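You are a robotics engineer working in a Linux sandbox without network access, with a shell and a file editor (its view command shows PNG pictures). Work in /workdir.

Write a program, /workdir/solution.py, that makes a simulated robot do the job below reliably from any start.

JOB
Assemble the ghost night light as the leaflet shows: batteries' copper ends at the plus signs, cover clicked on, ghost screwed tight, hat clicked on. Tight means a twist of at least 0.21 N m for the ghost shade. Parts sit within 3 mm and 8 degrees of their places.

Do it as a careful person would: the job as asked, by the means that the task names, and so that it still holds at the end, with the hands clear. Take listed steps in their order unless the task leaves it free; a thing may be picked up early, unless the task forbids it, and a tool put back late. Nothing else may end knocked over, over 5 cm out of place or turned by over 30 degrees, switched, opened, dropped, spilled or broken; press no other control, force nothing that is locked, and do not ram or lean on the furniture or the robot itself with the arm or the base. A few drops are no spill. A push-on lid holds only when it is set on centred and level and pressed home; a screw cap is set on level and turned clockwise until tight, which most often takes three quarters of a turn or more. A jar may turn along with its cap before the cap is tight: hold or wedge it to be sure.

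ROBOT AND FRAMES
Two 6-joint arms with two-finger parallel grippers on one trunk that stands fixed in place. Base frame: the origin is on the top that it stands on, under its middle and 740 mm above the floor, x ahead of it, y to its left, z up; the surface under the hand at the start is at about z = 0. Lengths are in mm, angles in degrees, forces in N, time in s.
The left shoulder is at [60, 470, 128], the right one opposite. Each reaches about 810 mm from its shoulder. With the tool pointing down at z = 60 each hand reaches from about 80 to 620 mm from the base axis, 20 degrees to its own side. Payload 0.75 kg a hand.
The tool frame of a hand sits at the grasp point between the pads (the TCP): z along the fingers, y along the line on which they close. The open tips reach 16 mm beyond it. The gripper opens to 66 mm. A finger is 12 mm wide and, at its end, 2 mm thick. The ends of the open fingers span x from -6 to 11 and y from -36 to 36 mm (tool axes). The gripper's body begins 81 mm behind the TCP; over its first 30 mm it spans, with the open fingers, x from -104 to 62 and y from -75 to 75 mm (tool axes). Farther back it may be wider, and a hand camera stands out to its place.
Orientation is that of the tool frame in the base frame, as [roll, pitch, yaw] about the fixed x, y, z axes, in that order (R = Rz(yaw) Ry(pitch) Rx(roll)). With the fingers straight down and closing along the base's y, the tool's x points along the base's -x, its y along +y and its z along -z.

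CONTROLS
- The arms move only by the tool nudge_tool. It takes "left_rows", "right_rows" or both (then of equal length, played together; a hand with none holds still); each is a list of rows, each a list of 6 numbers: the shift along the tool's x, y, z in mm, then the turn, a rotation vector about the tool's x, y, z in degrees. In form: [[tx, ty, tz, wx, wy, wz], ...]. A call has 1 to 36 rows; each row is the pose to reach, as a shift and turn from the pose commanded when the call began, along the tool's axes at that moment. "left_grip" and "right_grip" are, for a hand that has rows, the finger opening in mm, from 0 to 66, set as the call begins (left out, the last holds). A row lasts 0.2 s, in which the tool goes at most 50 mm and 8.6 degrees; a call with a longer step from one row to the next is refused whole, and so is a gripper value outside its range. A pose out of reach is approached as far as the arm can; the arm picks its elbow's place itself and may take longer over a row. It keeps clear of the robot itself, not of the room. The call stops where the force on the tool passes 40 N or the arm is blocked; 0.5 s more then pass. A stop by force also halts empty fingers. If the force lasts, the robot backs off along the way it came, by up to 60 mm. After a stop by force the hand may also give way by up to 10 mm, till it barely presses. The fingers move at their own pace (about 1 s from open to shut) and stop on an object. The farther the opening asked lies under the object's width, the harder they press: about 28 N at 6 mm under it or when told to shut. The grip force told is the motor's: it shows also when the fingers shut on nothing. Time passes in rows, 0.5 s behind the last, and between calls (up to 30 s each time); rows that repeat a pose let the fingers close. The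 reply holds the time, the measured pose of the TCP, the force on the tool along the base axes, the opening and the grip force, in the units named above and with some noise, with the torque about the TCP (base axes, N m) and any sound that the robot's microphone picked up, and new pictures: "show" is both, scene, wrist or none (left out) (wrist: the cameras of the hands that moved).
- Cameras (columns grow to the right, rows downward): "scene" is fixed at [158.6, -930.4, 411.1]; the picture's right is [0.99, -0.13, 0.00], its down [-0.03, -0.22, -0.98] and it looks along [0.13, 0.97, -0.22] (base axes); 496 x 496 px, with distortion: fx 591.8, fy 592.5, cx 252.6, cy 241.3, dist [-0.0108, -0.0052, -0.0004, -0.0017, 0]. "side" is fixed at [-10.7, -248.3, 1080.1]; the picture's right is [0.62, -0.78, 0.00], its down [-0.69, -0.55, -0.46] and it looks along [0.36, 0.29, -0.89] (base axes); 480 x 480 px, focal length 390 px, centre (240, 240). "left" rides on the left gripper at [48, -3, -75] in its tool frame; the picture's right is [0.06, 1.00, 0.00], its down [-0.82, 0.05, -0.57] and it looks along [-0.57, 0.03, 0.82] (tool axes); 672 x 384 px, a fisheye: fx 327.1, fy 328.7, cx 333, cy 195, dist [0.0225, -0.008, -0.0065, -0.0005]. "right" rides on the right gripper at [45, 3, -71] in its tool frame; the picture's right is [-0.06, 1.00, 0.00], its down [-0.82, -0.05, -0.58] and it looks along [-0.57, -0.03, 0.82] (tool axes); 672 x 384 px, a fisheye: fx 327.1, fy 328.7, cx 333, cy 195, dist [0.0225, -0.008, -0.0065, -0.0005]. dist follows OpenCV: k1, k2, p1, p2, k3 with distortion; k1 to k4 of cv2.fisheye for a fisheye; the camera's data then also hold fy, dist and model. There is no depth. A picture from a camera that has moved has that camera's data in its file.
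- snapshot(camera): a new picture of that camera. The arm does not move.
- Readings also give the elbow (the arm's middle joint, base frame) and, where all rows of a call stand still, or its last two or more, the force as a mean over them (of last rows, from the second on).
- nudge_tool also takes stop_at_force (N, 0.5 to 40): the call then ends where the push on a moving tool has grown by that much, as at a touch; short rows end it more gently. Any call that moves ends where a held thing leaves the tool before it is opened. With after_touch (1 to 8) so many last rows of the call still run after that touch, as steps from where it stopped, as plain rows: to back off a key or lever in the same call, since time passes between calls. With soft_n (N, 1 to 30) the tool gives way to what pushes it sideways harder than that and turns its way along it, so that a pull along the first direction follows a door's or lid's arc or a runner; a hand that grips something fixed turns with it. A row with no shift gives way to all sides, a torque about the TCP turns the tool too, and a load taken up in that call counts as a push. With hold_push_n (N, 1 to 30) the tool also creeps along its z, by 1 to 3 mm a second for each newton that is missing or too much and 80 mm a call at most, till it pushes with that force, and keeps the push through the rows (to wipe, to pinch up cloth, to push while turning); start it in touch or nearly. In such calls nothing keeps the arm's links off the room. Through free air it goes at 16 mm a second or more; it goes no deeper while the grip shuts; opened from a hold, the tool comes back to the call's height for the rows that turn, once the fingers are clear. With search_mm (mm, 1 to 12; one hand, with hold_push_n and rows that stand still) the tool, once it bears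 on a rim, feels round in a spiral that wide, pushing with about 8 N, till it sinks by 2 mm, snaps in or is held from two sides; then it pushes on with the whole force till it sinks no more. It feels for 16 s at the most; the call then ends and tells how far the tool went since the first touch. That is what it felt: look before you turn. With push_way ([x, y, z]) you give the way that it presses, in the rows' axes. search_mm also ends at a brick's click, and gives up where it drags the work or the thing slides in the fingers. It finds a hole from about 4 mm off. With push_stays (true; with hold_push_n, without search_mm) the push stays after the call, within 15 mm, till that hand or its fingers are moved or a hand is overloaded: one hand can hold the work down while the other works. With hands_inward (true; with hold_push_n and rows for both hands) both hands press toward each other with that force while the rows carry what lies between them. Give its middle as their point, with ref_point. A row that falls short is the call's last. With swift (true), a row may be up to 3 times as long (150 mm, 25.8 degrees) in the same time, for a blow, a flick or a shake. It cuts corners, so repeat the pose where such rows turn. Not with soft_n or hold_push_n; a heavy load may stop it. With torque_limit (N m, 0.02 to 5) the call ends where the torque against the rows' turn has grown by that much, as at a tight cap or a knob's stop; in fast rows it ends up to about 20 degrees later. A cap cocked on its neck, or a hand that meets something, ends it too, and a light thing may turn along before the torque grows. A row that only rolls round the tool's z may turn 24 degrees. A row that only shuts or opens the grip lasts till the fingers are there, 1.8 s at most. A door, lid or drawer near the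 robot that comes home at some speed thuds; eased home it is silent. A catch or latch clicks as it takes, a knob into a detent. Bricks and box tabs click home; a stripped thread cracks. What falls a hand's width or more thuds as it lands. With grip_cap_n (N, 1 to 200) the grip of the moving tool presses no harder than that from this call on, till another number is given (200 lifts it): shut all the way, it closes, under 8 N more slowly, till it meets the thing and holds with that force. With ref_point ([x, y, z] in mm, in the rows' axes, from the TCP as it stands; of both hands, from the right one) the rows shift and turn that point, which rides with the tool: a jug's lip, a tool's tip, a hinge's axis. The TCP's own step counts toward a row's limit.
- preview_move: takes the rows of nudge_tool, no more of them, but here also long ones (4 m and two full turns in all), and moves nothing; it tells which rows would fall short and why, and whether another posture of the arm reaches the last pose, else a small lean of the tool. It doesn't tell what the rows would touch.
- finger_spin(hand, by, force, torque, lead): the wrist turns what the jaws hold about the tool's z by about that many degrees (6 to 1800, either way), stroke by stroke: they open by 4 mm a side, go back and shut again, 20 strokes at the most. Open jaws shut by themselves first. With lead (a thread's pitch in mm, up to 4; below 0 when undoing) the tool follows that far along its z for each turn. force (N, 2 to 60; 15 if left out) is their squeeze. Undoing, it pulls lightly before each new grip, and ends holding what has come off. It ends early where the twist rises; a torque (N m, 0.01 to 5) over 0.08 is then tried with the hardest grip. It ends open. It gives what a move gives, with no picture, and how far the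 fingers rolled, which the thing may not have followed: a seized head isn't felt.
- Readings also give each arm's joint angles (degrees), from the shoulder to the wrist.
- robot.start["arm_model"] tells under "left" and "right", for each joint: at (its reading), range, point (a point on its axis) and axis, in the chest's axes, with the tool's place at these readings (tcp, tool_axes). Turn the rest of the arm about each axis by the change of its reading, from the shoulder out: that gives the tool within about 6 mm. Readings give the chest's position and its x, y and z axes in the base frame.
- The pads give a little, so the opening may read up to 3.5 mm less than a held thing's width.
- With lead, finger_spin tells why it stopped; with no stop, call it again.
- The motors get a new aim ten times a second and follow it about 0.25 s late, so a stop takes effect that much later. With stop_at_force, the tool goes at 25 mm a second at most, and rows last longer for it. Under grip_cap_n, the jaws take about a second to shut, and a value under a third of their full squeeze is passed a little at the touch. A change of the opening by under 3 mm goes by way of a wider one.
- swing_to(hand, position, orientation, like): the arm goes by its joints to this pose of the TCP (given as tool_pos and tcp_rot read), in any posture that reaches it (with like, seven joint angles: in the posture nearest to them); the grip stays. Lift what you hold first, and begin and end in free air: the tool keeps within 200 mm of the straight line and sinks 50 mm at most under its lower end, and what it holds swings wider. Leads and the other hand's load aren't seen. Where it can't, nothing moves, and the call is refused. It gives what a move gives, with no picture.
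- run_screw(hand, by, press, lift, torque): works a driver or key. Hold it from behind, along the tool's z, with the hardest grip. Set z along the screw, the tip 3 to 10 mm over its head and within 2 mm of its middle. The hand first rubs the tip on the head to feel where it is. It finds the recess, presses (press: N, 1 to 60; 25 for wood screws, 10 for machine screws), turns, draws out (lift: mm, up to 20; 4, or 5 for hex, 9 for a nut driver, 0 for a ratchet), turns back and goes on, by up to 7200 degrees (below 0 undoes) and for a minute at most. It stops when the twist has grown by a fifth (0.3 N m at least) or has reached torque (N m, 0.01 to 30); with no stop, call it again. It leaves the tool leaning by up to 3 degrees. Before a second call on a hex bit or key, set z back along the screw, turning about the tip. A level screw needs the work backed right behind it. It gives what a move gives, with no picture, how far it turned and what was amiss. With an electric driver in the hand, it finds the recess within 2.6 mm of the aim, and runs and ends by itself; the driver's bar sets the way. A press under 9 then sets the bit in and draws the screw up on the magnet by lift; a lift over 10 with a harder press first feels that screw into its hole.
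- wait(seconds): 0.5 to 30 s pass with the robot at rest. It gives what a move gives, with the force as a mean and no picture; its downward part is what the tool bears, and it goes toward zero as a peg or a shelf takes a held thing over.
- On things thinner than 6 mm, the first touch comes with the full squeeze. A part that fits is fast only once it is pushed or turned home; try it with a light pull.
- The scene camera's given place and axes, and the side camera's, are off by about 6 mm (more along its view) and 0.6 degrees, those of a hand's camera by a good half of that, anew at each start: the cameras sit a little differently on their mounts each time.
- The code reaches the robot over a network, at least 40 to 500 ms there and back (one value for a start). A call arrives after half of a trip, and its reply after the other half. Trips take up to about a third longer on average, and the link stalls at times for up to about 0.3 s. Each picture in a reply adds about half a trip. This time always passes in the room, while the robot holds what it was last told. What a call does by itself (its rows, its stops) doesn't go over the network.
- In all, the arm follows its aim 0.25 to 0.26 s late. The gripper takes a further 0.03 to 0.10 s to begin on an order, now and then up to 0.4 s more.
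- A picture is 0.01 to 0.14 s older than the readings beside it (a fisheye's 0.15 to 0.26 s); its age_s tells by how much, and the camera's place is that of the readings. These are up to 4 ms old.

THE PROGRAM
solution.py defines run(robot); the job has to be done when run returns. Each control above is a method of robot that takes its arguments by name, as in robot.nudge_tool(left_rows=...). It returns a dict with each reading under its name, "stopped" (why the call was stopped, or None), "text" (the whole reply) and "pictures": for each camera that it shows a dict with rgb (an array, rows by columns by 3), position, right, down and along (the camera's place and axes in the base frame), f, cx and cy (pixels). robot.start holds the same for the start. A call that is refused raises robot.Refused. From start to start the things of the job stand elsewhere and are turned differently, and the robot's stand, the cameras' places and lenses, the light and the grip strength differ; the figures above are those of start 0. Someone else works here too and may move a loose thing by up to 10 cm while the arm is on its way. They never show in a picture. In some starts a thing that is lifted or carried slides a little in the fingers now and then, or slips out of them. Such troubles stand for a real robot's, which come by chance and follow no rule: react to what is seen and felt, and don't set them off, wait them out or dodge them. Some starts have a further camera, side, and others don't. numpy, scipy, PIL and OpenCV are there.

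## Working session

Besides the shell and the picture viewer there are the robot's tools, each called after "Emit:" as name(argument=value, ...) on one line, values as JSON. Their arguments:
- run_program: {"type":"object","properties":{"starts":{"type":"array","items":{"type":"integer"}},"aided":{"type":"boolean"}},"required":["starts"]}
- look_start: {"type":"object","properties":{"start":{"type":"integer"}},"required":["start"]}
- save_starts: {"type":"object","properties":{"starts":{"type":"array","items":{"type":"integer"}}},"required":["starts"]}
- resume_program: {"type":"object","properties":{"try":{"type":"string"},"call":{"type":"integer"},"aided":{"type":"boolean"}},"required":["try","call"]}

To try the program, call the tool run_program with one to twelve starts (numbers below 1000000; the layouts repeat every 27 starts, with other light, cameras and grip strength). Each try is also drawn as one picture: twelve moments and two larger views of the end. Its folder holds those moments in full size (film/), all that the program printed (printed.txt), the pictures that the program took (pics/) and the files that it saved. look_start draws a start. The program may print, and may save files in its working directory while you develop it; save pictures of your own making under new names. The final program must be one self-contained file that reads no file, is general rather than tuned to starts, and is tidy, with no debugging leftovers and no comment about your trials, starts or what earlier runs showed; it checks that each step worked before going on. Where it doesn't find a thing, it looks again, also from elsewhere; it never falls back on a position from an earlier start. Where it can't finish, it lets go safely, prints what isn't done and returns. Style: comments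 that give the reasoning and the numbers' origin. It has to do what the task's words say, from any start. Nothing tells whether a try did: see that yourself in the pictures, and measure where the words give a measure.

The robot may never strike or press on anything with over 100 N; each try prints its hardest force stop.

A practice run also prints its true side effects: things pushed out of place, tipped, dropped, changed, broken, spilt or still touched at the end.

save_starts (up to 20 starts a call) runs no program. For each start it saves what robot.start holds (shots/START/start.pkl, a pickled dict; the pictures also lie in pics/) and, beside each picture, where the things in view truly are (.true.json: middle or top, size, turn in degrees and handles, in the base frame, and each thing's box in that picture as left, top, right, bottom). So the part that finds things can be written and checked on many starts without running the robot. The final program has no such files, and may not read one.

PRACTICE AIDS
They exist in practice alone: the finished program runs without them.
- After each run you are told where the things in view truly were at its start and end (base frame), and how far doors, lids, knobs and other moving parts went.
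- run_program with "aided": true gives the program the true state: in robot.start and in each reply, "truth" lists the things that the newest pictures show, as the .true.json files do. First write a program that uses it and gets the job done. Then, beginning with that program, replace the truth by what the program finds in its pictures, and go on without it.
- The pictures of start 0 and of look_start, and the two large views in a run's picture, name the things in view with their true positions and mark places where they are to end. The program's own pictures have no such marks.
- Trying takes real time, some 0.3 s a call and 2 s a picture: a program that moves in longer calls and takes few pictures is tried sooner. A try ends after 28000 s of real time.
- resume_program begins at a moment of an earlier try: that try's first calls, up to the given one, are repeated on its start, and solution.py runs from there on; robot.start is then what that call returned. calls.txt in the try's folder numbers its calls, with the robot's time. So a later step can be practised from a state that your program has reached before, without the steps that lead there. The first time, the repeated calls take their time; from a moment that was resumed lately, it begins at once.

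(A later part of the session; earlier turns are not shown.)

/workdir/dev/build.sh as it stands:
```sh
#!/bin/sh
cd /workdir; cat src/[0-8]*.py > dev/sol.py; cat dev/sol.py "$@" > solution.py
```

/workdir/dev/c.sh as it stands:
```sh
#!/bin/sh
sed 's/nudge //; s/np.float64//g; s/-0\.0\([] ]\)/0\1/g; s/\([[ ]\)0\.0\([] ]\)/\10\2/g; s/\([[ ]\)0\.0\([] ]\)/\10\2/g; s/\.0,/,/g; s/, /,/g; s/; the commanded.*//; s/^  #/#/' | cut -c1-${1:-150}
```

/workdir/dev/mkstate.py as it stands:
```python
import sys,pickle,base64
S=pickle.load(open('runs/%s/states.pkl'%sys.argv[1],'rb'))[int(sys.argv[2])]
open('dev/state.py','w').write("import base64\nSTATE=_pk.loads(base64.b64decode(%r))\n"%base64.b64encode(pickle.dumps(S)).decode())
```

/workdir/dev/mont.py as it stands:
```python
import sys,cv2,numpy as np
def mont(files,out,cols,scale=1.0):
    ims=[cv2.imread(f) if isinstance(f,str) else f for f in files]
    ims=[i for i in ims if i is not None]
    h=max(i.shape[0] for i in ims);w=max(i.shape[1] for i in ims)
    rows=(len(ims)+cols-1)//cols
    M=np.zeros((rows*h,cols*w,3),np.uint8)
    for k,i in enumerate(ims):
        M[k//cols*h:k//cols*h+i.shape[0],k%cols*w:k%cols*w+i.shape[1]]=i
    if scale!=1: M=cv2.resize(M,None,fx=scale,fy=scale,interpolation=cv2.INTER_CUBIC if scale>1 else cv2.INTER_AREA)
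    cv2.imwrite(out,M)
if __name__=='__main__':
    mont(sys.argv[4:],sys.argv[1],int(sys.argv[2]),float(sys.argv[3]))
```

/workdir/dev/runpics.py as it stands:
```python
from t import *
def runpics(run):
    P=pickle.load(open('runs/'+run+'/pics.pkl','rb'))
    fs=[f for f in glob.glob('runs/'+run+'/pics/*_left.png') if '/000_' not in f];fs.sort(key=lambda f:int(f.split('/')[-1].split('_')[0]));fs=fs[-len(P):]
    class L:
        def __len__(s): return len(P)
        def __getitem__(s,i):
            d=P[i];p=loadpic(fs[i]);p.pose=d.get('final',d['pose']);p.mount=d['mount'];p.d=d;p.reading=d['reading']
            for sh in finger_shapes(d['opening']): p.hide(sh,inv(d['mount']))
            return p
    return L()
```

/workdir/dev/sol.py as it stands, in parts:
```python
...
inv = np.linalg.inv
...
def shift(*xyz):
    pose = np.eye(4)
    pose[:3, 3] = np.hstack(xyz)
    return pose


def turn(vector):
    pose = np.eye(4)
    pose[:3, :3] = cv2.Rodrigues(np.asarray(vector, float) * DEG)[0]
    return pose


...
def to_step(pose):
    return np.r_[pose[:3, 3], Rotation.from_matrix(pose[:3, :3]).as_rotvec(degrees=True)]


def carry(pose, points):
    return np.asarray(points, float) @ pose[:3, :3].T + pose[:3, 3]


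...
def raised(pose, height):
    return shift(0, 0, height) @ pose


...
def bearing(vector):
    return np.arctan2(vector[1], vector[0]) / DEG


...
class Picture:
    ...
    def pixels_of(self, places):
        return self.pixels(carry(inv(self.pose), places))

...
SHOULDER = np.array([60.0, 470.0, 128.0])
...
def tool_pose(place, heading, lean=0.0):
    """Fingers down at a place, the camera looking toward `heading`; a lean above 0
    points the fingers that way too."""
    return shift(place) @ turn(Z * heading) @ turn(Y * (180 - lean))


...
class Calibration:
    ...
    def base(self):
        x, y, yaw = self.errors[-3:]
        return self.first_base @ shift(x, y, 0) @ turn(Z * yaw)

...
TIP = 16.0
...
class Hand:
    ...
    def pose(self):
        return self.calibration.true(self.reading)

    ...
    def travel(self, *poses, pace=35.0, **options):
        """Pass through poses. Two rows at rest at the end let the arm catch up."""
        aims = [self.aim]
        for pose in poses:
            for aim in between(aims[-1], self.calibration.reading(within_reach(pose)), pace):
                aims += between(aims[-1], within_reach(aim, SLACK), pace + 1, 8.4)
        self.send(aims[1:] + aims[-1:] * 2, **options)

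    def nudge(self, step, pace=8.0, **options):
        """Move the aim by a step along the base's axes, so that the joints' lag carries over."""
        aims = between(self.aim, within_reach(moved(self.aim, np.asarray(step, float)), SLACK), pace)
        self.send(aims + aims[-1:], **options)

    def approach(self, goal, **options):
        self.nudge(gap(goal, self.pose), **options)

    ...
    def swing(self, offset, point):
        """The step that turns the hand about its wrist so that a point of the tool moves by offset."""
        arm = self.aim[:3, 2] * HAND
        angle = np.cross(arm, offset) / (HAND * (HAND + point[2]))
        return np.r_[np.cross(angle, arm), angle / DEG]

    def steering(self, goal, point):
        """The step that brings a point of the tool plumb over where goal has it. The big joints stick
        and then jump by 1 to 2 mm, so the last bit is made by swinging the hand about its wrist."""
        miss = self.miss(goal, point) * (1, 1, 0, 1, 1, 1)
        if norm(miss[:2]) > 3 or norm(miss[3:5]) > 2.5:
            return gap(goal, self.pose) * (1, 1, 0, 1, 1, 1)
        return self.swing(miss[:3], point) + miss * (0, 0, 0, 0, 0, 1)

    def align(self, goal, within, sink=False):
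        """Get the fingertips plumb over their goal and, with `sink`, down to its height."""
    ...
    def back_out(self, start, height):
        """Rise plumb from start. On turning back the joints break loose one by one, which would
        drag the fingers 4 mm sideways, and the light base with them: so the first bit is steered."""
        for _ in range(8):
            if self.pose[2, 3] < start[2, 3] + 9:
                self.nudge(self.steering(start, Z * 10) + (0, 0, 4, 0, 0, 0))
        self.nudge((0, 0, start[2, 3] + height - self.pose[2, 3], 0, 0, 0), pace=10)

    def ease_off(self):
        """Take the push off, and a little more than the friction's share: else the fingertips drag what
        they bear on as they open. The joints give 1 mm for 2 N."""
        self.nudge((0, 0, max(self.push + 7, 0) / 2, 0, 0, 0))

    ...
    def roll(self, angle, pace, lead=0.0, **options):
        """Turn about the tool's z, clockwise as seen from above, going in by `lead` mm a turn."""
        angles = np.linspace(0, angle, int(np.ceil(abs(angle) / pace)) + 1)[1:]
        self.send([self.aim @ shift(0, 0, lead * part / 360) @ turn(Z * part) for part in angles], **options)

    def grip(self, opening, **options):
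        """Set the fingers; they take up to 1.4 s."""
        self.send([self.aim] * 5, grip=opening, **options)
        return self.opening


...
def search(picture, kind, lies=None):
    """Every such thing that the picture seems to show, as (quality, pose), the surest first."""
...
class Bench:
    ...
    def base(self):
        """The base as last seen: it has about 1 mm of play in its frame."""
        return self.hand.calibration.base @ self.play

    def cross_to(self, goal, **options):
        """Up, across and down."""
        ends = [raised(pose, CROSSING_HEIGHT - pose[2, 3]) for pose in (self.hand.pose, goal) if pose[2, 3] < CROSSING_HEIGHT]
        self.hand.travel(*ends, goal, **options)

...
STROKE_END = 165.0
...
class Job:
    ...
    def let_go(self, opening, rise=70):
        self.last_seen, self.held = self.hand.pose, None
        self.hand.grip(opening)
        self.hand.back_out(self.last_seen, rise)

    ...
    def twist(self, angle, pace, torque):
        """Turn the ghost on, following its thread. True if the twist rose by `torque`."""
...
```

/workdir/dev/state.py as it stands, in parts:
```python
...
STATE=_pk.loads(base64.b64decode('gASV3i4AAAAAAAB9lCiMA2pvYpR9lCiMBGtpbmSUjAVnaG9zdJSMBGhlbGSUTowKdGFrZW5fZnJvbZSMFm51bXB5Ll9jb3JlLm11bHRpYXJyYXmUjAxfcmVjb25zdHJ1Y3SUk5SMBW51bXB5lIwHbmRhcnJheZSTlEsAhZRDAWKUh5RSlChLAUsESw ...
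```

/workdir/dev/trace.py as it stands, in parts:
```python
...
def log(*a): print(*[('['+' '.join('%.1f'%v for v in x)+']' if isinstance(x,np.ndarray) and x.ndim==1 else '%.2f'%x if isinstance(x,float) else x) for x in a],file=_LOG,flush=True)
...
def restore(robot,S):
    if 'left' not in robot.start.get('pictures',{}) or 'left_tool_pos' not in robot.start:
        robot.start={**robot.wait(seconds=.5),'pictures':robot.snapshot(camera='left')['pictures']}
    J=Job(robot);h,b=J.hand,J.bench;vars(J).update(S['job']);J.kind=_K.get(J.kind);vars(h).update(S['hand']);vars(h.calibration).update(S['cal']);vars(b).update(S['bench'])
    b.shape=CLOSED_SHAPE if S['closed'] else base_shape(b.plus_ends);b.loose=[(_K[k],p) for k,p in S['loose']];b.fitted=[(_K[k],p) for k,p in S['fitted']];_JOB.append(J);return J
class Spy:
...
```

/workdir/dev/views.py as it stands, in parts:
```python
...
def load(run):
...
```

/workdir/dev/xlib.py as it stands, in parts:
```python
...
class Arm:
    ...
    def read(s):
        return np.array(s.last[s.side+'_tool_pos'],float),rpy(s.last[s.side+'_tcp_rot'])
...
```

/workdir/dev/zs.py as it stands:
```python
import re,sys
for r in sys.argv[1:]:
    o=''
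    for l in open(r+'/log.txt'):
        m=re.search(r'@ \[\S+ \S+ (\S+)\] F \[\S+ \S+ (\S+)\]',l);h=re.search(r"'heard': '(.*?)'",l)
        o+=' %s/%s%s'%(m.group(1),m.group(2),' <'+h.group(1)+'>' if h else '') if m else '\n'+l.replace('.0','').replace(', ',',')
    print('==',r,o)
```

```bash
cd /workdir && for f in runs/0{0,1,2[0-5]}*/{log,printed}.txt; do [ -f $f ] && grep -q "pop" $f && echo $f $(grep -o "pop\|snap\b" $f | uniq | tr '\n' ' '); done; for r in 028_start{1,7,15,17,19} 027_start{7,9,11,14,15,16,17,18,19,6}; do ./py - <<E
import re
L=open('runs/$r/log.txt').read().split('\n')
tw=[l for l in L if l.startswith('twist')]
y=[float(re.findall(r'\], (\S+), \d+\)',l)[-1]) for l in tw]
y0=[l for l in L if l.startswith(('held','LOWER ghost')) and L.index(l)<L.index(tw[0])][-1]
y0=float(re.findall(r'\], (\S+), \d+\)',y0)[0])
tot=[];t=0;p=y0
for v in y: t+=(p-v+20)%360-20;p=v;tot.append(int(t))
print('$r',tot,['pop' in l for l in tw][-2:])
E
done
```

```text
runs/011_start5/log.txt pop
runs/012_start10/log.txt snap pop
runs/015_start7/log.txt snap pop snap
runs/016_start7/log.txt pop
runs/017_start7/log.txt pop
runs/018_start7/log.txt pop
runs/019_start1/log.txt snap pop snap
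028_start1 [216, 328, 541, 646, 690, 712, 713] [False, False]
028_start7 [215, 327, 542, 647, 691, 709, 709] [False, True]
028_start15 [215, 326, 542, 646, 690, 709, 710] [False, True]
028_start17 [215, 326, 541, 646, 691, 712, 713] [True, True]
028_start19 [216, 328, 544, 648, 693, 717, 718] [True, True]
027_start7 [215, 325, 540, 646, 689, 713, 714] [False, False]
027_start9 [214, 328, 543, 646, 690, 710, 710] [False, False]
027_start11 [215, 328, 543, 645, 690, 707, 708] [False, False]
027_start14 [215, 325, 541, 648, 691, 710, 711] [False, False]
027_start15 [215, 328, 543, 646, 690, 708, 709] [False, False]
027_start16 [217, 322, 537, 642, 686, 709, 710] [False, False]
027_start17 [216, 327, 542, 648, 692, 707, 708] [False, False]
027_start18 [215, 325, 541, 646, 691, 714, 715] [False, False]
027_start19 [215, 325, 540, 646, 691, 708, 709] [False, False]
027_start6 [216, 324, 538, 646, 689, 708, 709] [False, False]
```

```bash
cd /workdir && grep -m1 -A45 "pop" runs/015_start7/log.txt | dev/c.sh 135 | sed 's/ Mz [^ ]* g [0-9.]*//' | awk '/snap/{print;exit}{print}' | tail -32; echo; grep -m1 -A3 "pop" runs/019_start1/log.txt | dev/c.sh 150
```

```text
right_grip_width: 66.0
right_gripper_force: 0.0
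right_joint angles: [9.7,-18.2,0,106.6,1.1,91.7,9.7]
right_elbow: [22.9,-476.1,432.0]
left joints allow a turn about the tool's z of: [250,-100.0]
chest position: [0.1,-0.1,128.1]
chest axes: [[1,0,0],[0,1,0],[0,0,1.0]]
heard: pop
stopped in row 18 (left hand): the torque grew by the amount asked
#229 t365 [0 0 0 0 0 1.0]  @ [362.4 235.9 92.5] F [1,-1,-1]  
tight 0 [0.08,-0.03,0.01] 0.70 [([361,233,82.0],-11,0),([361,233,15.0],-91,0)] 
#230 t366 [0 0 0 0 0 1.0]  @ [362.4 235.9 92.4] F [0,-1,0]  
tight 1 [0.05,-0.16,0.19] 1.20 [([361,233,82.0],-12,0),([361,233,15.0],-91,0)] 
#231 t368 [0 0 0 0 0 1.0]  @ [362.3 235.9 92.4] F [0,-1,1]  
tight 2 [0.02,-0.16,0.33] 2.10 [([361,233,82.0],-12,0),([361,233,15.0],-91,0)] 
#232 t369 [0 0 0 0 0 1.0]  @ [362.2 235.8 92.5] F [0,-1,0]  
tight 3 [0.03,-0.14,0.5] 2.80 [([361,233,82.0],-12,0),([361,233,15.0],-91,0)] 
#233 t370 [0 0 0 0 0 1.0]  @ [362.0 235.7 92.5] F [0,-1,1]  
tight 4 [-0.01,-0.16,0.57] 2.99 [([361,233,82.0],-12,0),([361,233,15.0],-91,0)] 
#234 t372 [0 0 0 0 0 1.0]  @ [362.1 235.8 92.5] F [2,-2,3]  
tight 5 [0.13,0.37,0.71] 3.19 [([361,233,82.0],-12,0),([361,233,15.0],-91,0)] 
#235 t374 [0 0 0 0 0 0] {'left_grip': 66.0} @ [362.3 235.8 92.5] F [-2,0,0]  
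#236 t376 [0.9 1.9 -80.0 0 0 0]  @ [361.2 236.8 161.1] F [0,0,-9]  
spot 45 GHOST [0.1 -0.6 0.8 0.1 0.1 -10.8] z 34.75 m 0.72 s 1.00 
CHECKED ghost [([361,233,82.0],-12,0)]
#238 t381 [234.5 -49.2 67.5 -1.2 -0.9 104.2] {'left_grip': 46.0} @ [190.9 68.8 111.5] F [1,-2,6]  
spot 46 HAT [-0.6 3.8 3.3 -0.7 -0.1 0] z 0.06 m 1.00 s 1.00 
#240 t384 [4.2 -1.9 40.4 0.5 0.6 0.6]  @ [187.3 72.8 71.0] F [1,-3,6]  
#241 t385 [1.7 0.7 0 -0.2 0.5 -0.1]  @ [187.2 73.5 70.2] F [0,-3,5]  
spot 47 HAT [-0.2 -0.1 0.3 0.1 0 0] z 0.35 m 1.00 s 1.00 
#243 t387 [-2.2 0.3 44.6 0.2 -0.1 -0.1]  @ [188.1 73.5 26.4] F [0,-3,5]  
spot 48 HAT [-0.4 0 0.3 0.6 0.2 0] z 0.66 m 0.97 s 0.86 

#228 t367 [0 0 0.5 0 0 45.0] {'torque_limit': 0.23} @ [362.6 186.3 99.7] F [-2,2,0] Mz 0.08 g 52.00 stopped in row 17 (left hand): the torque grew by 
#229 t368 [1.9 8.3 0 -0.9 0.4 -1.1]  @ [361.3 187.7 99.9] F [19,-17,3] Mz 0.09 g 52.00  
turned 721.63 1    pop  [([360,184,37.0],90,0),([359,184,83.0],-145,0),([360,184,15.0],-90,0)]
#230 t369 [-0.1 -0.1 5.0 0 0 0]  @ [360.9 188.1 100.2] F [12,-10,8] Mz 0.13 g 52.00  
```

```bash
cd /workdir && cat > dev/z1.py <<'E'
def run(robot):
    robot=Spy(robot);J=restore(robot,STATE);h=J.hand
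    def T(tag):
        r=robot.snapshot(camera='scene');log('T',tag,[(t['name'][:5],t['centre'],t['yaw'],t['tilt']) for t in r['truth'] if t['name'] in('night light base','bulb cover')])
    h.ease_off();s=h.pose
    for up in (13,25,45):
        h.back_out(s,up)
        T('up')
        h.sounds=''
        while h.push<12 and 'snap' not in h.sounds: h.nudge(h.steering(s,Z*70)*.8*(h.push<4)+(0,0,-3,0,0,0))
        T('down');h.ease_off()
        if 'snap' in h.sounds: break
E
dev/build.sh dev/trace.py dev/state.py dev/z1.py; grep -n "left_grip': 0" runs/028_start1/log.txt | cut -c1-30 | tail -4
```

```text
331:  #289 t386 nudge [-0.0 0.
345:  #301 t420 nudge [0.0 -0.
357:  #311 t452 nudge [-0.0 0.
386:  #336 t499 nudge [0.0 0.0
```

Emit:
resume_program(try="028_start17", call=210, aided=true)

```text
start 17: the program ran to its end; ended at 387 s after 75 calls; force stops 0; side effects: nl ghost is still touched; picture: runs/031_start17/film.png
truly, at the start (base frame, mm): green battery middle [197.0, 252.0, 7.0], turned -73.0 degrees; green battery middle [239.0, 146.0, 7.0], turned -12.0 degrees; bulb cover middle [389.0, 379.0, 11.0], turned 111.0 degrees; ghost shade middle [480.0, 178.0, 48.0], turned -52.0 degrees; witch hat middle [369.0, 75.0, 23.0], turned 98.0 degrees; eyeball stopper middle [261.0, -359.0, 25.0], turned -90.0 degrees; potion stand middle [366.0, -297.0, 10.0], turned -90.0 degrees; pumpkin stopper middle [261.0, -315.0, 26.0], turned -90.0 degrees; leaflet middle [645.0, -297.0, 133.0], turned -90.0 degrees; oval potion bottle middle [261.0, -212.0, 35.0], turned -110.0 degrees; round potion bottle middle [416.0, -132.0, 35.0], turned -70.0 degrees; night light base middle [361.0, 183.0, 15.0], turned -90.0 degrees; six-sided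 potion bottle middle [261.0, -137.0, 35.0], turned -75.0 degrees; square potion bottle middle [341.0, -92.0, 35.0], turned -115.0 degrees
truly, at the end (base frame, mm): bulb cover middle [360.0, 181.0, 40.0], turned 91.0 degrees; ghost shade middle [361.0, 183.0, 86.0], turned 93.0 degrees; witch hat middle [369.0, 75.0, 23.0], turned 98.0 degrees; night light base middle [361.0, 183.0, 15.0], turned -90.0 degrees; eyeball stopper middle [261.0, -359.0, 25.0], turned -90.0 degrees; potion stand middle [366.0, -297.0, 10.0], turned -90.0 degrees; pumpkin stopper middle [261.0, -315.0, 26.0], turned -90.0 degrees; square potion bottle middle [341.0, -92.0, 35.0], turned -115.0 degrees; leaflet middle [662.0, 185.0, 133.0], turned -88.0 degrees; leaflet middle [645.0, -297.0, 133.0], turned -90.0 degrees; round potion bottle middle [416.0, -132.0, 35.0], turned -70.0 degrees; oval potion bottle middle [261.0, -212.0, 35.0], turned -110.0 degrees; six-sided potion bottle middle [261.0, -137.0, 35.0], turned -75.0 degrees
```

```bash
cd /workdir && ./py dev/zs.py runs/031*
```

```text
== runs/031_start17  96.2/5 96.3/-2 96.9/-9 100.3/-9 101.9/-8 103.6/-9 105.6/-10 108.7/-10
T up [('bulb ',[361,183,49],90,1),('night',[360,183,15],-90,0)]
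 109.5/-7 109.7/-4 109.6/2 106.2/1 103.9/2 103.5/2 101.7/3 100.5/3 100.0/8 97.3/6 96.8/13 96.8/16 96.6/21
T down [('bulb ',[362,182,37],90,1),('night',[361,182,15],-90,0)]
 97.2/-4 98.8/-5 100.3/-5 103.6/-6 105.2/-8 107.4/-6 115.7/-10
T up [('bulb ',[361,182,56],90,1),('night',[360,184,15],-90,0)]
 116.1/-4 116.3/1 115.3/0 113.5/1 112.1/2 110.4/3 107.4/4 106.0/3 105.3/3 103.8/4 102.4/5 101.0/4 100.0/11 99.4/17 98.9/20
T down [('bulb ',[362,180,39],90,3),('night',[361,182,15],-90,0)]
 99.7/0 100.8/-4 104.9/-4 106.9/-5 128.8/-9
T up [('bulb ',[359,180,69],91,3),('night',[360,183,15],-90,0)]
 129.3/-3 129.4/2 123.6/0 120.9/0 119.4/0 118.9/2 117.1/2 115.6/3 113.7/3 112.1/3 109.0/3 107.6/4 107.0/4 104.6/6 103.5/5 100.3/6 99.6/12 99.3/15 99.0/20
T down [('bulb ',[362,179,39],91,3),('night',[362,182,15],-90,0)]
 99.8/0
```

```bash
cd /workdir && cat > dev/z1.py <<'E'
def run(robot):
    robot=Spy(robot);J=restore(robot,STATE);h=J.hand
    def T(tag=None):
        r=robot.snapshot(camera='scene');D={t['name']:t for t in r['truth']};a,b=D['night light base'],D['bulb cover']
        if tag: log('T',tag,[(t['name'][:5],t['centre'],t['yaw'],t['tilt']) for t in (a,b)])
        return np.subtract(a['centre'],b['centre'])
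    h.ease_off();s=h.pose
    for up in (25,60):
        h.back_out(s,up)
        T('up')
        h.sounds=''
        if up>30: h.nudge((0,0,-35,0,0,0))
        while h.push<20 and 'snap' not in h.sounds:
            d=T();h.nudge(h.swing(d*(1,1,0),Z*70)*.6*(h.push<4)+(0,0,-2,0,0,0))
        T('down');h.ease_off()
        if 'snap' in h.sounds: break
E
dev/build.sh dev/trace.py dev/state.py dev/z1.py
```

```text
(no output)
```

Emit:
resume_program(try="028_start17", call=210, aided=true)

```text
start 17: the program ran to its end; ended at 402 s after 133 calls; force stops 0; side effects: nl ghost is still touched; picture: runs/032_start17/film.png
truly, at the start (base frame, mm): green battery middle [197.0, 252.0, 7.0], turned -73.0 degrees; green battery middle [239.0, 146.0, 7.0], turned -12.0 degrees; bulb cover middle [389.0, 379.0, 11.0], turned 111.0 degrees; ghost shade middle [480.0, 178.0, 48.0], turned -52.0 degrees; witch hat middle [369.0, 75.0, 23.0], turned 98.0 degrees; eyeball stopper middle [261.0, -359.0, 25.0], turned -90.0 degrees; potion stand middle [366.0, -297.0, 10.0], turned -90.0 degrees; pumpkin stopper middle [261.0, -315.0, 26.0], turned -90.0 degrees; leaflet middle [645.0, -297.0, 133.0], turned -90.0 degrees; oval potion bottle middle [261.0, -212.0, 35.0], turned -110.0 degrees; round potion bottle middle [416.0, -132.0, 35.0], turned -70.0 degrees; night light base middle [361.0, 183.0, 15.0], turned -90.0 degrees; six-sided potion bottle middle [261.0, -137.0, 35.0], turned -75.0 degrees; square potion bottle middle [341.0, -92.0, 35.0], turned -115.0 degrees
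truly, at the end (base frame, mm): bulb cover middle [360.0, 184.0, 37.0], turned 90.0 degrees; ghost shade middle [360.0, 184.0, 83.0], turned 93.0 degrees; witch hat middle [369.0, 75.0, 23.0], turned 98.0 degrees; night light base middle [360.0, 184.0, 15.0], turned -90.0 degrees; eyeball stopper middle [261.0, -359.0, 25.0], turned -90.0 degrees; potion stand middle [366.0, -297.0, 10.0], turned -90.0 degrees; pumpkin stopper middle [261.0, -315.0, 26.0], turned -90.0 degrees; square potion bottle middle [341.0, -92.0, 35.0], turned -115.0 degrees; leaflet middle [662.0, 185.0, 133.0], turned -88.0 degrees; leaflet middle [645.0, -297.0, 133.0], turned -90.0 degrees; round potion bottle middle [416.0, -132.0, 35.0], turned -70.0 degrees; six-sided potion bottle middle [261.0, -137.0, 35.0], turned -75.0 degrees; oval potion bottle middle [261.0, -212.0, 35.0], turned -110.0 degrees
```

```bash
cd /workdir && ./py dev/zs.py runs/032*
cat > dev/z2.py <<'E'
def run(robot):
    robot=Spy(robot);J=restore(robot,STATE);h=J.hand
    def T(tag=None):
        r=robot.snapshot(camera='scene');D={t['name']:t for t in r['truth']}
        log('T',tag,[(t['centre'],t['yaw'],t['tilt']) for t in (D['ghost shade'],)])
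    g=tool_pose(J.last_seen[:3,3]+Z*62,bearing(J.bench.base[:3,3]-SHOULDER)+STROKE_END-3)
    h.grip(0,grip_cap_n=4);h.grip(0);T('grip');h.roll(300,6,4);T('first');h.grip(66);h.roll(-300,20)
    for cap in (4,10,200):
      for off,tilt in ((0,0),(1.5,0),(0,1),(-1.5,0),(0,2),(3,0)):
        goal=g@shift(off,0,0)@turn(X*tilt)
        h.approach(goal);h.approach(goal);h.align(goal,.4)
        h.grip(0,grip_cap_n=cap);h.grip(0)
        T((cap,off,tilt,to_step(inv(g)@h.pose).round(1).tolist()))
        h.roll(180,8,4);T();h.roll(120,8,4);h.roll(-300,8,4);h.grip(66)
        if 'pop' in h.sounds: return
E
./py dev/mkstate.py 028_start1 288; dev/build.sh dev/trace.py dev/state.py dev/z2.py
```

```text
== runs/032_start17  96.2/5 96.3/-2 96.9/-9 100.3/-9 101.9/-8 103.5/-9 105.6/-10 120.4/-10
T up [('night',[360,183,15],-90,0),('bulb ',[361,183,60],90,1)]
 121.3/-5 121.7/-8 122.0/-4 122.2/0 122.2/1 120.6/-2 120.3/3 118.0/3 117.1/4 116.8/2 115.6/3 112.2/4 111.7/3 110.9/4 110.4/4 107.8/5 106.9/6 104.9/6 103.9/6 102.5/7 100.3/6 97.7/5 96.9/10 96.8/15 96.7/18 96.1/19 95.9/20 95.6/23 95.6/25
T down [('night',[361,182,15],-90,0),('bulb ',[361,182,36],90,0)]
 96.1/-3 97.6/-2 98.5/-5 100.3/-6 102.3/-6 103.7/-7 105.9/-8 151.4/-10
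T up [('night',[360,184,15],-90,0),('bulb ',[360,182,92],90,2)]
 132.2/4 130.1/3 129.2/2 126.7/1 126.5/3 125.4/6 123.7/4 122.2/6 120.6/6 119.4/5 117.3/7 115.0/6 113.1/5 110.8/6 108.5/6 107.0/5 104.6/6 103.3/6 101.1/6 98.8/5 97.1/7 96.3/8 96.0/12 95.8/16 95.5/21 95.5/23 95.4/26
T down [('night',[361,183,15],-90,0),('bulb ',[361,182,36],90,0)]
 96.1/-5
```

Emit:
resume_program(try="028_start1", call=288, aided=true)

```text
start 1: the program ran to its end; ended at 833 s after 207 calls; force stops 0; side effects: none; picture: runs/033_start1/film.png
truly, at the start (base frame, mm): green battery middle [167.0, 162.0, 7.0], turned -120.0 degrees; green battery middle [251.0, 382.0, 7.0], turned 48.0 degrees; bulb cover middle [442.0, 400.0, 11.0], turned 24.0 degrees; ghost shade middle [474.0, -18.0, 48.0], turned -148.0 degrees; witch hat middle [351.0, 54.0, 23.0], turned -93.0 degrees; eyeball stopper middle [261.0, -359.0, 25.0], turned -90.0 degrees; potion stand middle [366.0, -297.0, 10.0], turned -90.0 degrees; pumpkin stopper middle [261.0, -315.0, 26.0], turned -90.0 degrees; leaflet middle [645.0, -297.0, 133.0], turned -90.0 degrees; oval potion bottle middle [261.0, -212.0, 35.0], turned -110.0 degrees; night light base middle [361.0, 183.0, 15.0], turned -90.0 degrees; round potion bottle middle [416.0, -132.0, 35.0], turned -70.0 degrees; six-sided potion bottle middle [261.0, -137.0, 35.0], turned -75.0 degrees; square potion bottle middle [341.0, -92.0, 35.0], turned -115.0 degrees; leaflet middle [651.0, 204.0, 133.0], turned -92.0 degrees
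truly, at the end (base frame, mm): green battery middle [346.0, 183.0, 17.0], turned -89.0 degrees; green battery middle [376.0, 183.0, 17.0], turned -90.0 degrees; bulb cover middle [361.0, 183.0, 37.0], turned 91.0 degrees; ghost shade middle [361.0, 183.0, 88.0], turned -80.0 degrees; witch hat middle [351.0, 54.0, 23.0], turned -93.0 degrees; night light base middle [361.0, 183.0, 15.0], turned -89.0 degrees; eyeball stopper middle [261.0, -359.0, 25.0], turned -90.0 degrees; potion stand middle [366.0, -297.0, 10.0], turned -90.0 degrees; pumpkin stopper middle [261.0, -315.0, 26.0], turned -90.0 degrees; leaflet middle [651.0, 204.0, 133.0], turned -92.0 degrees; square potion bottle middle [341.0, -92.0, 35.0], turned -115.0 degrees; leaflet middle [645.0, -297.0, 133.0], turned -90.0 degrees; round potion bottle middle [416.0, -132.0, 35.0], turned -70.0 degrees; oval potion bottle middle [261.0, -212.0, 35.0], turned -110.0 degrees; six-sided potion bottle middle [261.0, -137.0, 35.0], turned -75.0 degrees
```

```bash
cd /workdir && ./py dev/zs.py runs/033* | tr -d '\n' | sed 's/T (/\nT (/g'
```

```text
== runs/033_start1  107.3/4 107.3/4T grip [([360,182,90],-145,0)] 105.1/1 104.3/4T first [([361,183,87],-76,0)] 104.3/-2 103.3/4 101.0/1 101.0/-2 100.0/0 100.1/0
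T (4,0,0,[-1.3,-1.3,5,0.1,-0.7,0]) [([360,183,87],-75,0)] 100.5/2T None [([359,186,87],105,3)] 100.1/0 101.5/0 101.6/0 101.9/-3 102.9/-2 104.3/-5 105.2/-4 106.2/0 106.3/0
T (4,1.5,0,[2.6,-1,-1.3,0.2,0.4,-0.4]) [([360,183,88],-78,0)] 106.7/1T None [([361,180,87],104,2)] 106.3/-1 106.9/0 107.1/-1 107.3/0 107.2/1 101.9/-3 102.0/0 102.2/0 102.2/-3 102.4/-2 102.6/1 102.6/-1
T (4,0,1,[-0.6,-1.3,2.4,1.4,-0.1,0.1]) [([361,182,87],-78,0)] 103.2/0T None [([359,186,87],105,2)] 101.7/0 102.9/1 103.1/0 103.2/-2 103.6/-4 104.4/-7 106.2/-4 107.1/0 107.4/0
T (4,-1.5,0,[-0.6,-1.3,-2.4,0.4,0.1,0]) [([361,182,88],-79,0)] 107.6/0T None [([360,186,87],103,2)] 106.2/0 107.1/2 107.2/0 107.4/-1 107.5/2 107.3/5 106.8/2 105.5/1 105.5/-2 105.5/1 105.4/0 105.4/0
T (4,0,2,[0.3,-0.5,-0.5,2.4,0.1,-0.1]) [([360,183,87],-78,0)] 105.5/2T None [([359,184,86],104,1)] 104.6/3 105.0/0 105.2/1 105.4/-2 106.9/-2 105.4/-3 105.1/-3 105.1/1 105.1/2
T (4,3,0,[3.2,-1.6,-0,0,-0,-0.1]) [([360,183,87],-79,0)] 104.6/1T None [([362,180,86],104,2)] 102.6/4 103.0/0 103.2/0 103.4/-2 99.8/2 101.3/-3 101.8/-2 101.6/-1 101.6/-4 101.7/-2 102.0/0 102.1/0
T (10,0,0,[-0.6,-1,3,0.3,-0.3,0.2]) [([360,183,87],-78,0)] 102.3/1T None [([359,186,87],103,2)] 102.4/1 103.8/-1 103.9/-6 104.0/-2 106.1/-6 108.2/-4 108.4/-2 108.6/-3 109.1/2 109.1/1
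T (10,1.5,0,[0.7,-1.3,-4.1,0.4,-0.1,-0.3]) [([360,182,87],-78,0)] 109.1/0T None [([360,184,87],103,1)] 108.7/2 109.1/3 109.1/1 109.3/0 106.1/3 104.0/3 102.9/3 102.9/3
T (10,0,1,[-0.6,-0.6,2.1,1.4,-0.2,0.4]) [([360,182,87],-78,0)] 103.5/1T None [([358,185,87],103,2)] 101.6/0 103.5/5 103.4/0 103.6/-2 103.7/-4 103.8/-2 104.0/-3 104.5/-4 104.7/-3 104.8/-2 105.0/0 105.0/0
T (10,-1.5,0,[-1.5,-1.3,0,-0.1,0.3,0]) [([360,183,87],-78,0)] 106.0/0T None [([359,187,88],103,3)] 105.6/0 106.1/0 105.8/0 105.9/-2 105.0/-1 105.0/-1 105.0/0 104.8/0 104.9/0 105.0/0
T (10,0,2,[-0.8,-0.3,-0.1,2.3,-0.4,0.4]) [([360,183,87],-78,0)] 105.4/2T None [([358,185,87],103,2)] 103.8/0 105.2/0 105.3/1 105.8/-2 108.2/-3 105.5/-1 105.2/-3 105.2/-2 104.9/-3 105.0/2 105.1/1 105.1/0
T (10,3,0,[3.1,-1.2,-0,-0.2,0.1,-0.1]) [([360,183,87],-78,0)] 103.7/6T None [([362,182,86],103,1)] 102.4/1 104.4/1 104.6/0 104.2/2 101.9/2 99.0/0 99.1/0 99.1/-1 99.2/-2 99.4/0 99.6/0
T (200,0,0,[0.9,-0.7,5.5,0.2,-0.2,0]) [([360,182,88],-79,0)] 99.3/0T None [([360,184,87],102,1)] 98.4/0 99.8/-3 99.9/0 100.0/-1 103.6/-6 106.0/-7 106.6/-2 107.0/0
T (200,1.5,0,[2.1,-0.9,-2,0.3,0,-0.2]) [([360,183,88],-79,0)] 107.3/0T None [([361,182,88],101,0)] 106.8/1 106.7/1 106.9/0 107.3/-4 106.1/2 105.2/0 103.9/-1 103.8/0 103.9/-2 104.0/-4 104.3/0 104.4/0
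T (200,0,1,[-1.1,-0.8,0.6,1.5,-0.4,0.2]) [([360,182,87],-80,0)] 104.9/-1 <pop>T None [([358,183,88],101,3)] 103.6/1 106.1/0 106.2/0 106.6/-4
```

```bash
cd /workdir
cat > dev/z1.py <<'E'
def run(robot):
    robot=Spy(robot);J=restore(robot,STATE);h=J.hand;B=J.bench
    def T(tag=None):
        r=robot.snapshot(camera='scene');D={t['name']:t for t in r['truth']};a,b=D['night light base'],D['bulb cover']
        if tag: log('T',tag,[(t['name'][:5],t['centre'],t['yaw'],t['tilt']) for t in (a,b)])
    h.ease_off();s=h.pose;J.let_go(66,90);h.sounds=''
    for hd in (-90,0):
        tip=B.base[:3,3]+carry(turn(Z*hd),(-39,0,34))
        g=tool_pose(tip,hd,22)@shift(-3,0,-TIP)
        B.cross_to(raised(g,25),grip=0)
        while h.push<14 and 'snap' not in h.sounds and h.pose[2,3]>g[2,3]-6: h.nudge(h.steering(g,Z*15)*.8*(h.push<4)+(0,0,-3,0,0,0))
        T('down');h.ease_off();h.back_out(h.pose,30)
        if 'snap' in h.sounds: return
    # unscrew
    g=tool_pose(s[:3,3],bearing(s[:3,3]-SHOULDER)-STROKE_END+3)
    B.cross_to(raised(g,60),grip=66);h.approach(raised(g,20));h.approach(g)
    for i in range(3):
        h.align(g,.5);h.grip(0,grip_cap_n=200 if i==0 else 8);h.grip(0);h.roll(-(300,300,200)[i],8,4)
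        if i<2: h.grip(66);h.roll(300,20)
    T('unscrewed');h.back_out(h.pose,50);T('lifted')
    p=shift(110,0,0)@h.pose;h.travel(p);h.travel(raised(p,75-p[2,3]));h.approach(raised(p,62-p[2,3]));h.grip(66,grip_cap_n=200);h.back_out(h.pose,80)
    g=tool_pose(B.base[:3,3]+Z*52,-45);B.cross_to(raised(g,40),grip=58);h.approach(raised(g,10));h.approach(raised(g,1));h.align(g,.5);h.grip(0);s=h.pose
    for up in (0,25):
        if up: h.back_out(s,up)
        while h.push<14 and 'snap' not in h.sounds: h.nudge(h.steering(s,Z*26)*.8*(h.push<4)+(0,0,-3,0,0,0))
        T('cover down');h.ease_off()
        if 'snap' in h.sounds: return
E
./py dev/mkstate.py 028_start17 210; dev/build.sh dev/trace.py dev/state.py dev/z1.py
```

```text
(no output)
```

Emit:
resume_program(try="028_start17", call=210, aided=true)

```text
start 17: the program ran to its end; ended at 352 s after 30 calls; force stops 0; side effects: none; picture: runs/034_start17/film.png
truly, at the start (base frame, mm): green battery middle [197.0, 252.0, 7.0], turned -73.0 degrees; green battery middle [239.0, 146.0, 7.0], turned -12.0 degrees; bulb cover middle [389.0, 379.0, 11.0], turned 111.0 degrees; ghost shade middle [480.0, 178.0, 48.0], turned -52.0 degrees; witch hat middle [369.0, 75.0, 23.0], turned 98.0 degrees; eyeball stopper middle [261.0, -359.0, 25.0], turned -90.0 degrees; potion stand middle [366.0, -297.0, 10.0], turned -90.0 degrees; pumpkin stopper middle [261.0, -315.0, 26.0], turned -90.0 degrees; leaflet middle [645.0, -297.0, 133.0], turned -90.0 degrees; oval potion bottle middle [261.0, -212.0, 35.0], turned -110.0 degrees; round potion bottle middle [416.0, -132.0, 35.0], turned -70.0 degrees; night light base middle [361.0, 183.0, 15.0], turned -90.0 degrees; six-sided potion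 bottle middle [261.0, -137.0, 35.0], turned -75.0 degrees; square potion bottle middle [341.0, -92.0, 35.0], turned -115.0 degrees
truly, at the end (base frame, mm): bulb cover middle [360.0, 183.0, 36.0], turned 90.0 degrees; ghost shade middle [360.0, 183.0, 82.0], turned 93.0 degrees; witch hat middle [369.0, 75.0, 23.0], turned 98.0 degrees; night light base middle [360.0, 183.0, 15.0], turned -90.0 degrees; eyeball stopper middle [261.0, -359.0, 25.0], turned -90.0 degrees; potion stand middle [366.0, -297.0, 10.0], turned -90.0 degrees; pumpkin stopper middle [261.0, -315.0, 26.0], turned -90.0 degrees; leaflet middle [662.0, 185.0, 133.0], turned -88.0 degrees; square potion bottle middle [341.0, -92.0, 35.0], turned -115.0 degrees; leaflet middle [645.0, -297.0, 133.0], turned -90.0 degrees; oval potion bottle middle [261.0, -212.0, 35.0], turned -110.0 degrees; round potion bottle middle [416.0, -132.0, 35.0], turned -70.0 degrees; six-sided potion bottle middle [261.0, -137.0, 35.0], turned -75.0 degrees
```

```bash
cd /workdir && ./py dev/zs.py runs/034* | awk '{ if (length($0)>200) print "..." substr($0,length($0)-160); else print }'
```

```text
== runs/034_start17  96.2/5 96.3/-2 96.6/-2 96.9/-6 100.1/-7 100.8/-8 103.4/-9 106.7/-8 186.6/-8 85.7/8 81.3/4 78.3/7 75.1/7 71.2/7 68.9/7 64.8/4 61.4/4 59.3/6 56.9/6 55.6/12 <snap>
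T down [('night',[361,182,15],-90,0),('bulb ',[361,183,36],90,0)]
 55.6/2 55.6/-3 55.6/-4 56.4/-6 59.8/-7 63.2/-10 66.9/-10 85.8/-10
```

```bash
cd /workdir; for r in 028_start1 028_start9; do grep -B32 "LOWER battery False" runs/$r/log.txt | grep -v "^spot\|^base" | grep -v " -4\.0 \| -3\.9 " | dev/c.sh 130 | sed 's/ M \[.*\] g/ g/; s/^#[0-9]* t[0-9]* //' | tail -12; grep -B45 "LOWER battery False" runs/$r/log.txt | grep "^held" | tail -1 | cut -c1-100; done; grep -h "LOWER battery True" runs/02[78]*/log.txt | cut -d']' -f1 | cut -c20- | awk '{printf "%s %s %s; ", $1,$2,$3}'
```

```text
[-0.2 0 2.0 0 -0.1 0.2]  @ [375.4 180.8 40.8] F [1,0,9] g 13.00  
[0.2 -0.4 2.0 0.1 0.1 0.2]  @ [375.6 180.1 39.7] F [2,0,10] g 13.00  
[0 0 2.0 0 0 0]  @ [375.6 180.1 38.1] F [2,-2,10] g 13.00  
[0 0 2.0 0 0 0]  @ [375.5 180.1 36.3] F [2,-1,10] g 13.00  
[0 0 2.0 0 0 0]  @ [375.1 180.2 34.0] F [2,-2,9] g 13.10  
[0.7 -0.1 2.0 0.1 0.2 -0.1]  @ [375.1 180.3 33.5] F [-2,4,11] g 13.10  
[0 0.1 2.0 0 0 0]  @ [375.2 180.3 33.5] F [-3,3,14] g 13.10  
[0 0.1 2.0 0 0 0]  @ [375.3 180.1 33.5] F [-2,2,17] g 13.10  
[0 0.1 2.0 0 0 0]  @ [375.6 179.9 33.4] F [-2,2,20] g 13.10  
[-0.1 -0.3 -10.8 0 0 0]  @ [375.0 182.0 32.6] F [-2,3,2] g 13.00  
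[-0.3 0.1 -12.3 0 0 0]  @ [375.5 180.9 58.0] F [-1,1,-8] g 13.00  
LOWER battery False [0.6 0 29.5 0.6 0.5 -0.2] [([346,184,18.0],-89,4),([375,182,48.0],-91,121),([360,184,15.0],-90,0)]
held [-0.6 -0.1 -11.1 -0.0 0.3 0.9] [381.9 179.0 51.5] [([378.0, 178.0, 50.0], -90.0, 114)]
[0.4 -0.2 2.0 0.1 0.1 -0.2]  @ [347.4 182.4 38.0] F [2,-2,6] g 13.10  
[-0.4 -0.1 2.0 0 -0.1 -0.2]  @ [346.9 182.9 35.4] F [-1,0,4] g 13.10  
[0.1 -0.5 2.0 0.1 0 0]  @ [347.4 182.5 35.3] F [0,1,6] g 13.10  
[-0.3 -0.1 2.0 0 -0.1 0]  @ [348.3 181.8 35.0] F [2,-2,10] g 13.10  
[0 0 2.0 0 0 0]  @ [349.0 181.1 34.8] F [0,-1,12] g 13.10  
[0 0 2.0 0 0 0]  @ [349.4 181.0 33.1] F [0,0,11] g 13.10  
[0 0 2.0 0 0 0]  @ [349.7 181.1 32.2] F [0,-2,15] g 13.10  
[0 0 2.0 0 0 0]  @ [349.8 181.0 31.9] F [-1,-1,17] g 13.10  
[0 0 2.0 0 0 0]  @ [349.7 180.6 31.3] F [-2,0,19] g 13.10  
[0 -0.2 -10.5 0 0 0]  @ [348.3 182.3 31.1] F [-5,3,3] g 13.10  
[0.3 -0.5 -12.6 0 0 0]  @ [348.6 182.0 55.1] F [0,0,-9] g 13.10  
LOWER battery False [0.8 -0.8 30.9 -1.7 -0.4 0.2] [([149,31,7.0],-82,0),([347,180,48.0],-89,36),([361,182,15.0],-90,0)]
held [-0.4 -0.1 -8.9 0.9 -0.0 179.8] [348.0 176.0 49.9] [([345.0, 182.0, 50.0], -90.0, 38)]
[1.6 1.3 -2.1; [1.1 2.4 1.2; [0.0 0.9 0.1; [0.2 1.1 1.6; [0.2 1.8 1.1; [0.3 2.2 0.5; [1.0 1.3 0.7; [0.7 2.1 -1.7; [0.8 -0.2 -0.7; [1.1 1.8 2.5; [0.2 1.2 2.3; [-0.4 2.1 3.4; [0.8 -0.1 2.8; [-0.7 -0.1 1.0; [0.5 1.0 0.5; [-1.1 0.6 -1.2; [-0.2 1.1 1.2; [-0.1 1.0 -3.1; [0.3 0.6 -1.7; [1.3 1.2 -0.5; [-0.0 0.7 -0.7; [-0.9 1.2 -0.5; [0.6 1.4 0.1; [-0.9 1.5 1.0; [0.5 2.3 1.1; [0.8 1.3 -0.7; [-0.1 1.0 1.8; [0.4 1.9 0.2; [-0.3 1.8 4.0; [-0.5 2.0 2.7; [-0.3 2.1 2.3; [-0.3 1.8 0.8; [-2.0 1.5 0.6; [-1.2 0.7 0.4; [0.1 0.7 3.5; [-0.7 1.1 0.8; 
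```

```bash
cd /workdir && cat > dev/bstat.py <<'E'
import re,glob,sys
R=[]
for r in sorted(sum([glob.glob('runs/%s_*'%p) for p in sys.argv[1:]],[])):
    L=open(r+'/log.txt').read().split('\n');h=f=None;F=0
    for l in L:
        if l.startswith('FETCHED battery'): f=float(l.split('[')[1].split()[2]);F=0
        if l.startswith('held'): h=float(l.split('[')[1].split()[2])
        m=re.search(r'F \[\S+ \S+ (\S+)\]',l)
        if m: F=max(F,int(m.group(1)))
        if l.startswith('LOWER battery'):
            z=[float(v) for x,v in re.findall(r'\[(\S+), \S+, (\S+)\], ',l) if 15.5<float(v)<20]
            R.append((f,h,l.split()[2][0],F))
print(' '.join('%.0f/%.0f%s%d'%(-f,-h,t,F) for f,h,t,F in sorted(R)))
E
./py dev/bstat.py 021 026 027 028
```

```text
16/16T13 16/16T11 16/16T12 15/14T16 15/15T10 14/12F15 14/12T11 14/14T12 14/14T14 13/13T12 13/11T12 13/13T10 13/13T12 13/11T12 13/10T10 13/11T10 13/10T19 13/13F20 13/13T13 13/10F22 12/12T12 12/12T13 12/10T16 12/12T10 12/12T12 12/12T17 12/10F27 12/12T11 12/12T13 12/12T10 12/12T13 12/12T16 12/12F21 12/12T11 12/12T13 12/12T13 12/10T16 12/10T17 12/12T11 12/12T11 12/9T17 11/11T16 11/11T11 11/11T12 11/11F20 11/10T16 11/9T10 11/11T13 11/9T13 11/11F22 11/9T11 11/11T12 11/11T12 10/10F23 10/10T10 10/10T10 10/10T10 10/10T13 10/9T10 10/10T16 10/10T14 10/10T11 10/8T10 10/10T15 9/9T16 9/9T12 9/9T10 9/9F19 8/8T11 8/8T12
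```

```bash
cd /workdir && ls runs/028_start9/pics | head -30 | tr '\n' ' '; ./py - <<'E'
import cv2,glob,numpy as np
f=sorted(glob.glob('runs/028_start9/pics/*left.png'));import pickle
from t import *
P=pickle.load(open('runs/028_start9/pics.pkl','rb'));print(len(f),len(P))
from runpics import *
R=runpics('028_start9');out=[]
for i in (6,7,8,9):
    p=R[i];c=p.pixels_of(np.array([364,176,20.])).astype(int)
    im=np.pad(p.rgb,((100,100),(100,100),(0,0)))[c[1]+20:c[1]+180,c[0]+20:c[0]+180]
    out.append(cv2.resize((255*(im/255)**.6).astype(np.uint8),None,fx=3,fy=3,interpolation=cv2.INTER_CUBIC)[...,::-1])
cv2.imwrite('pics/m.png',np.vstack([np.hstack(out[:2]),np.hstack(out[2:])]))
E
```

```text
000_left.json 000_left.png 000_right.json 000_right.png 000_scene.json 000_scene.png 000_side.json 000_side.png 002_left.json 002_left.png 005_left.json 005_left.png 007_left.json 007_left.png 010_left.json 010_left.png 012_left.json 012_left.png 015_left.json 015_left.png 017_left.json 017_left.png 020_left.json 020_left.png 022_left.json 022_left.png 025_left.json 025_left.png 028_left.json 028_left.png 77 76Traceback (most recent call last):
  File "<stdin>", line 8, in <module>
  File "/workdir/dev/runpics.py", line 8, in __getitem__
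    d=P[i];p=loadpic(fs[i]);p.pose=d.get('final',d['pose']);p.mount=d['mount'];p.d=d;p.reading=d['reading']
             ^^^^^^^
NameError: name 'loadpic' is not defined
```

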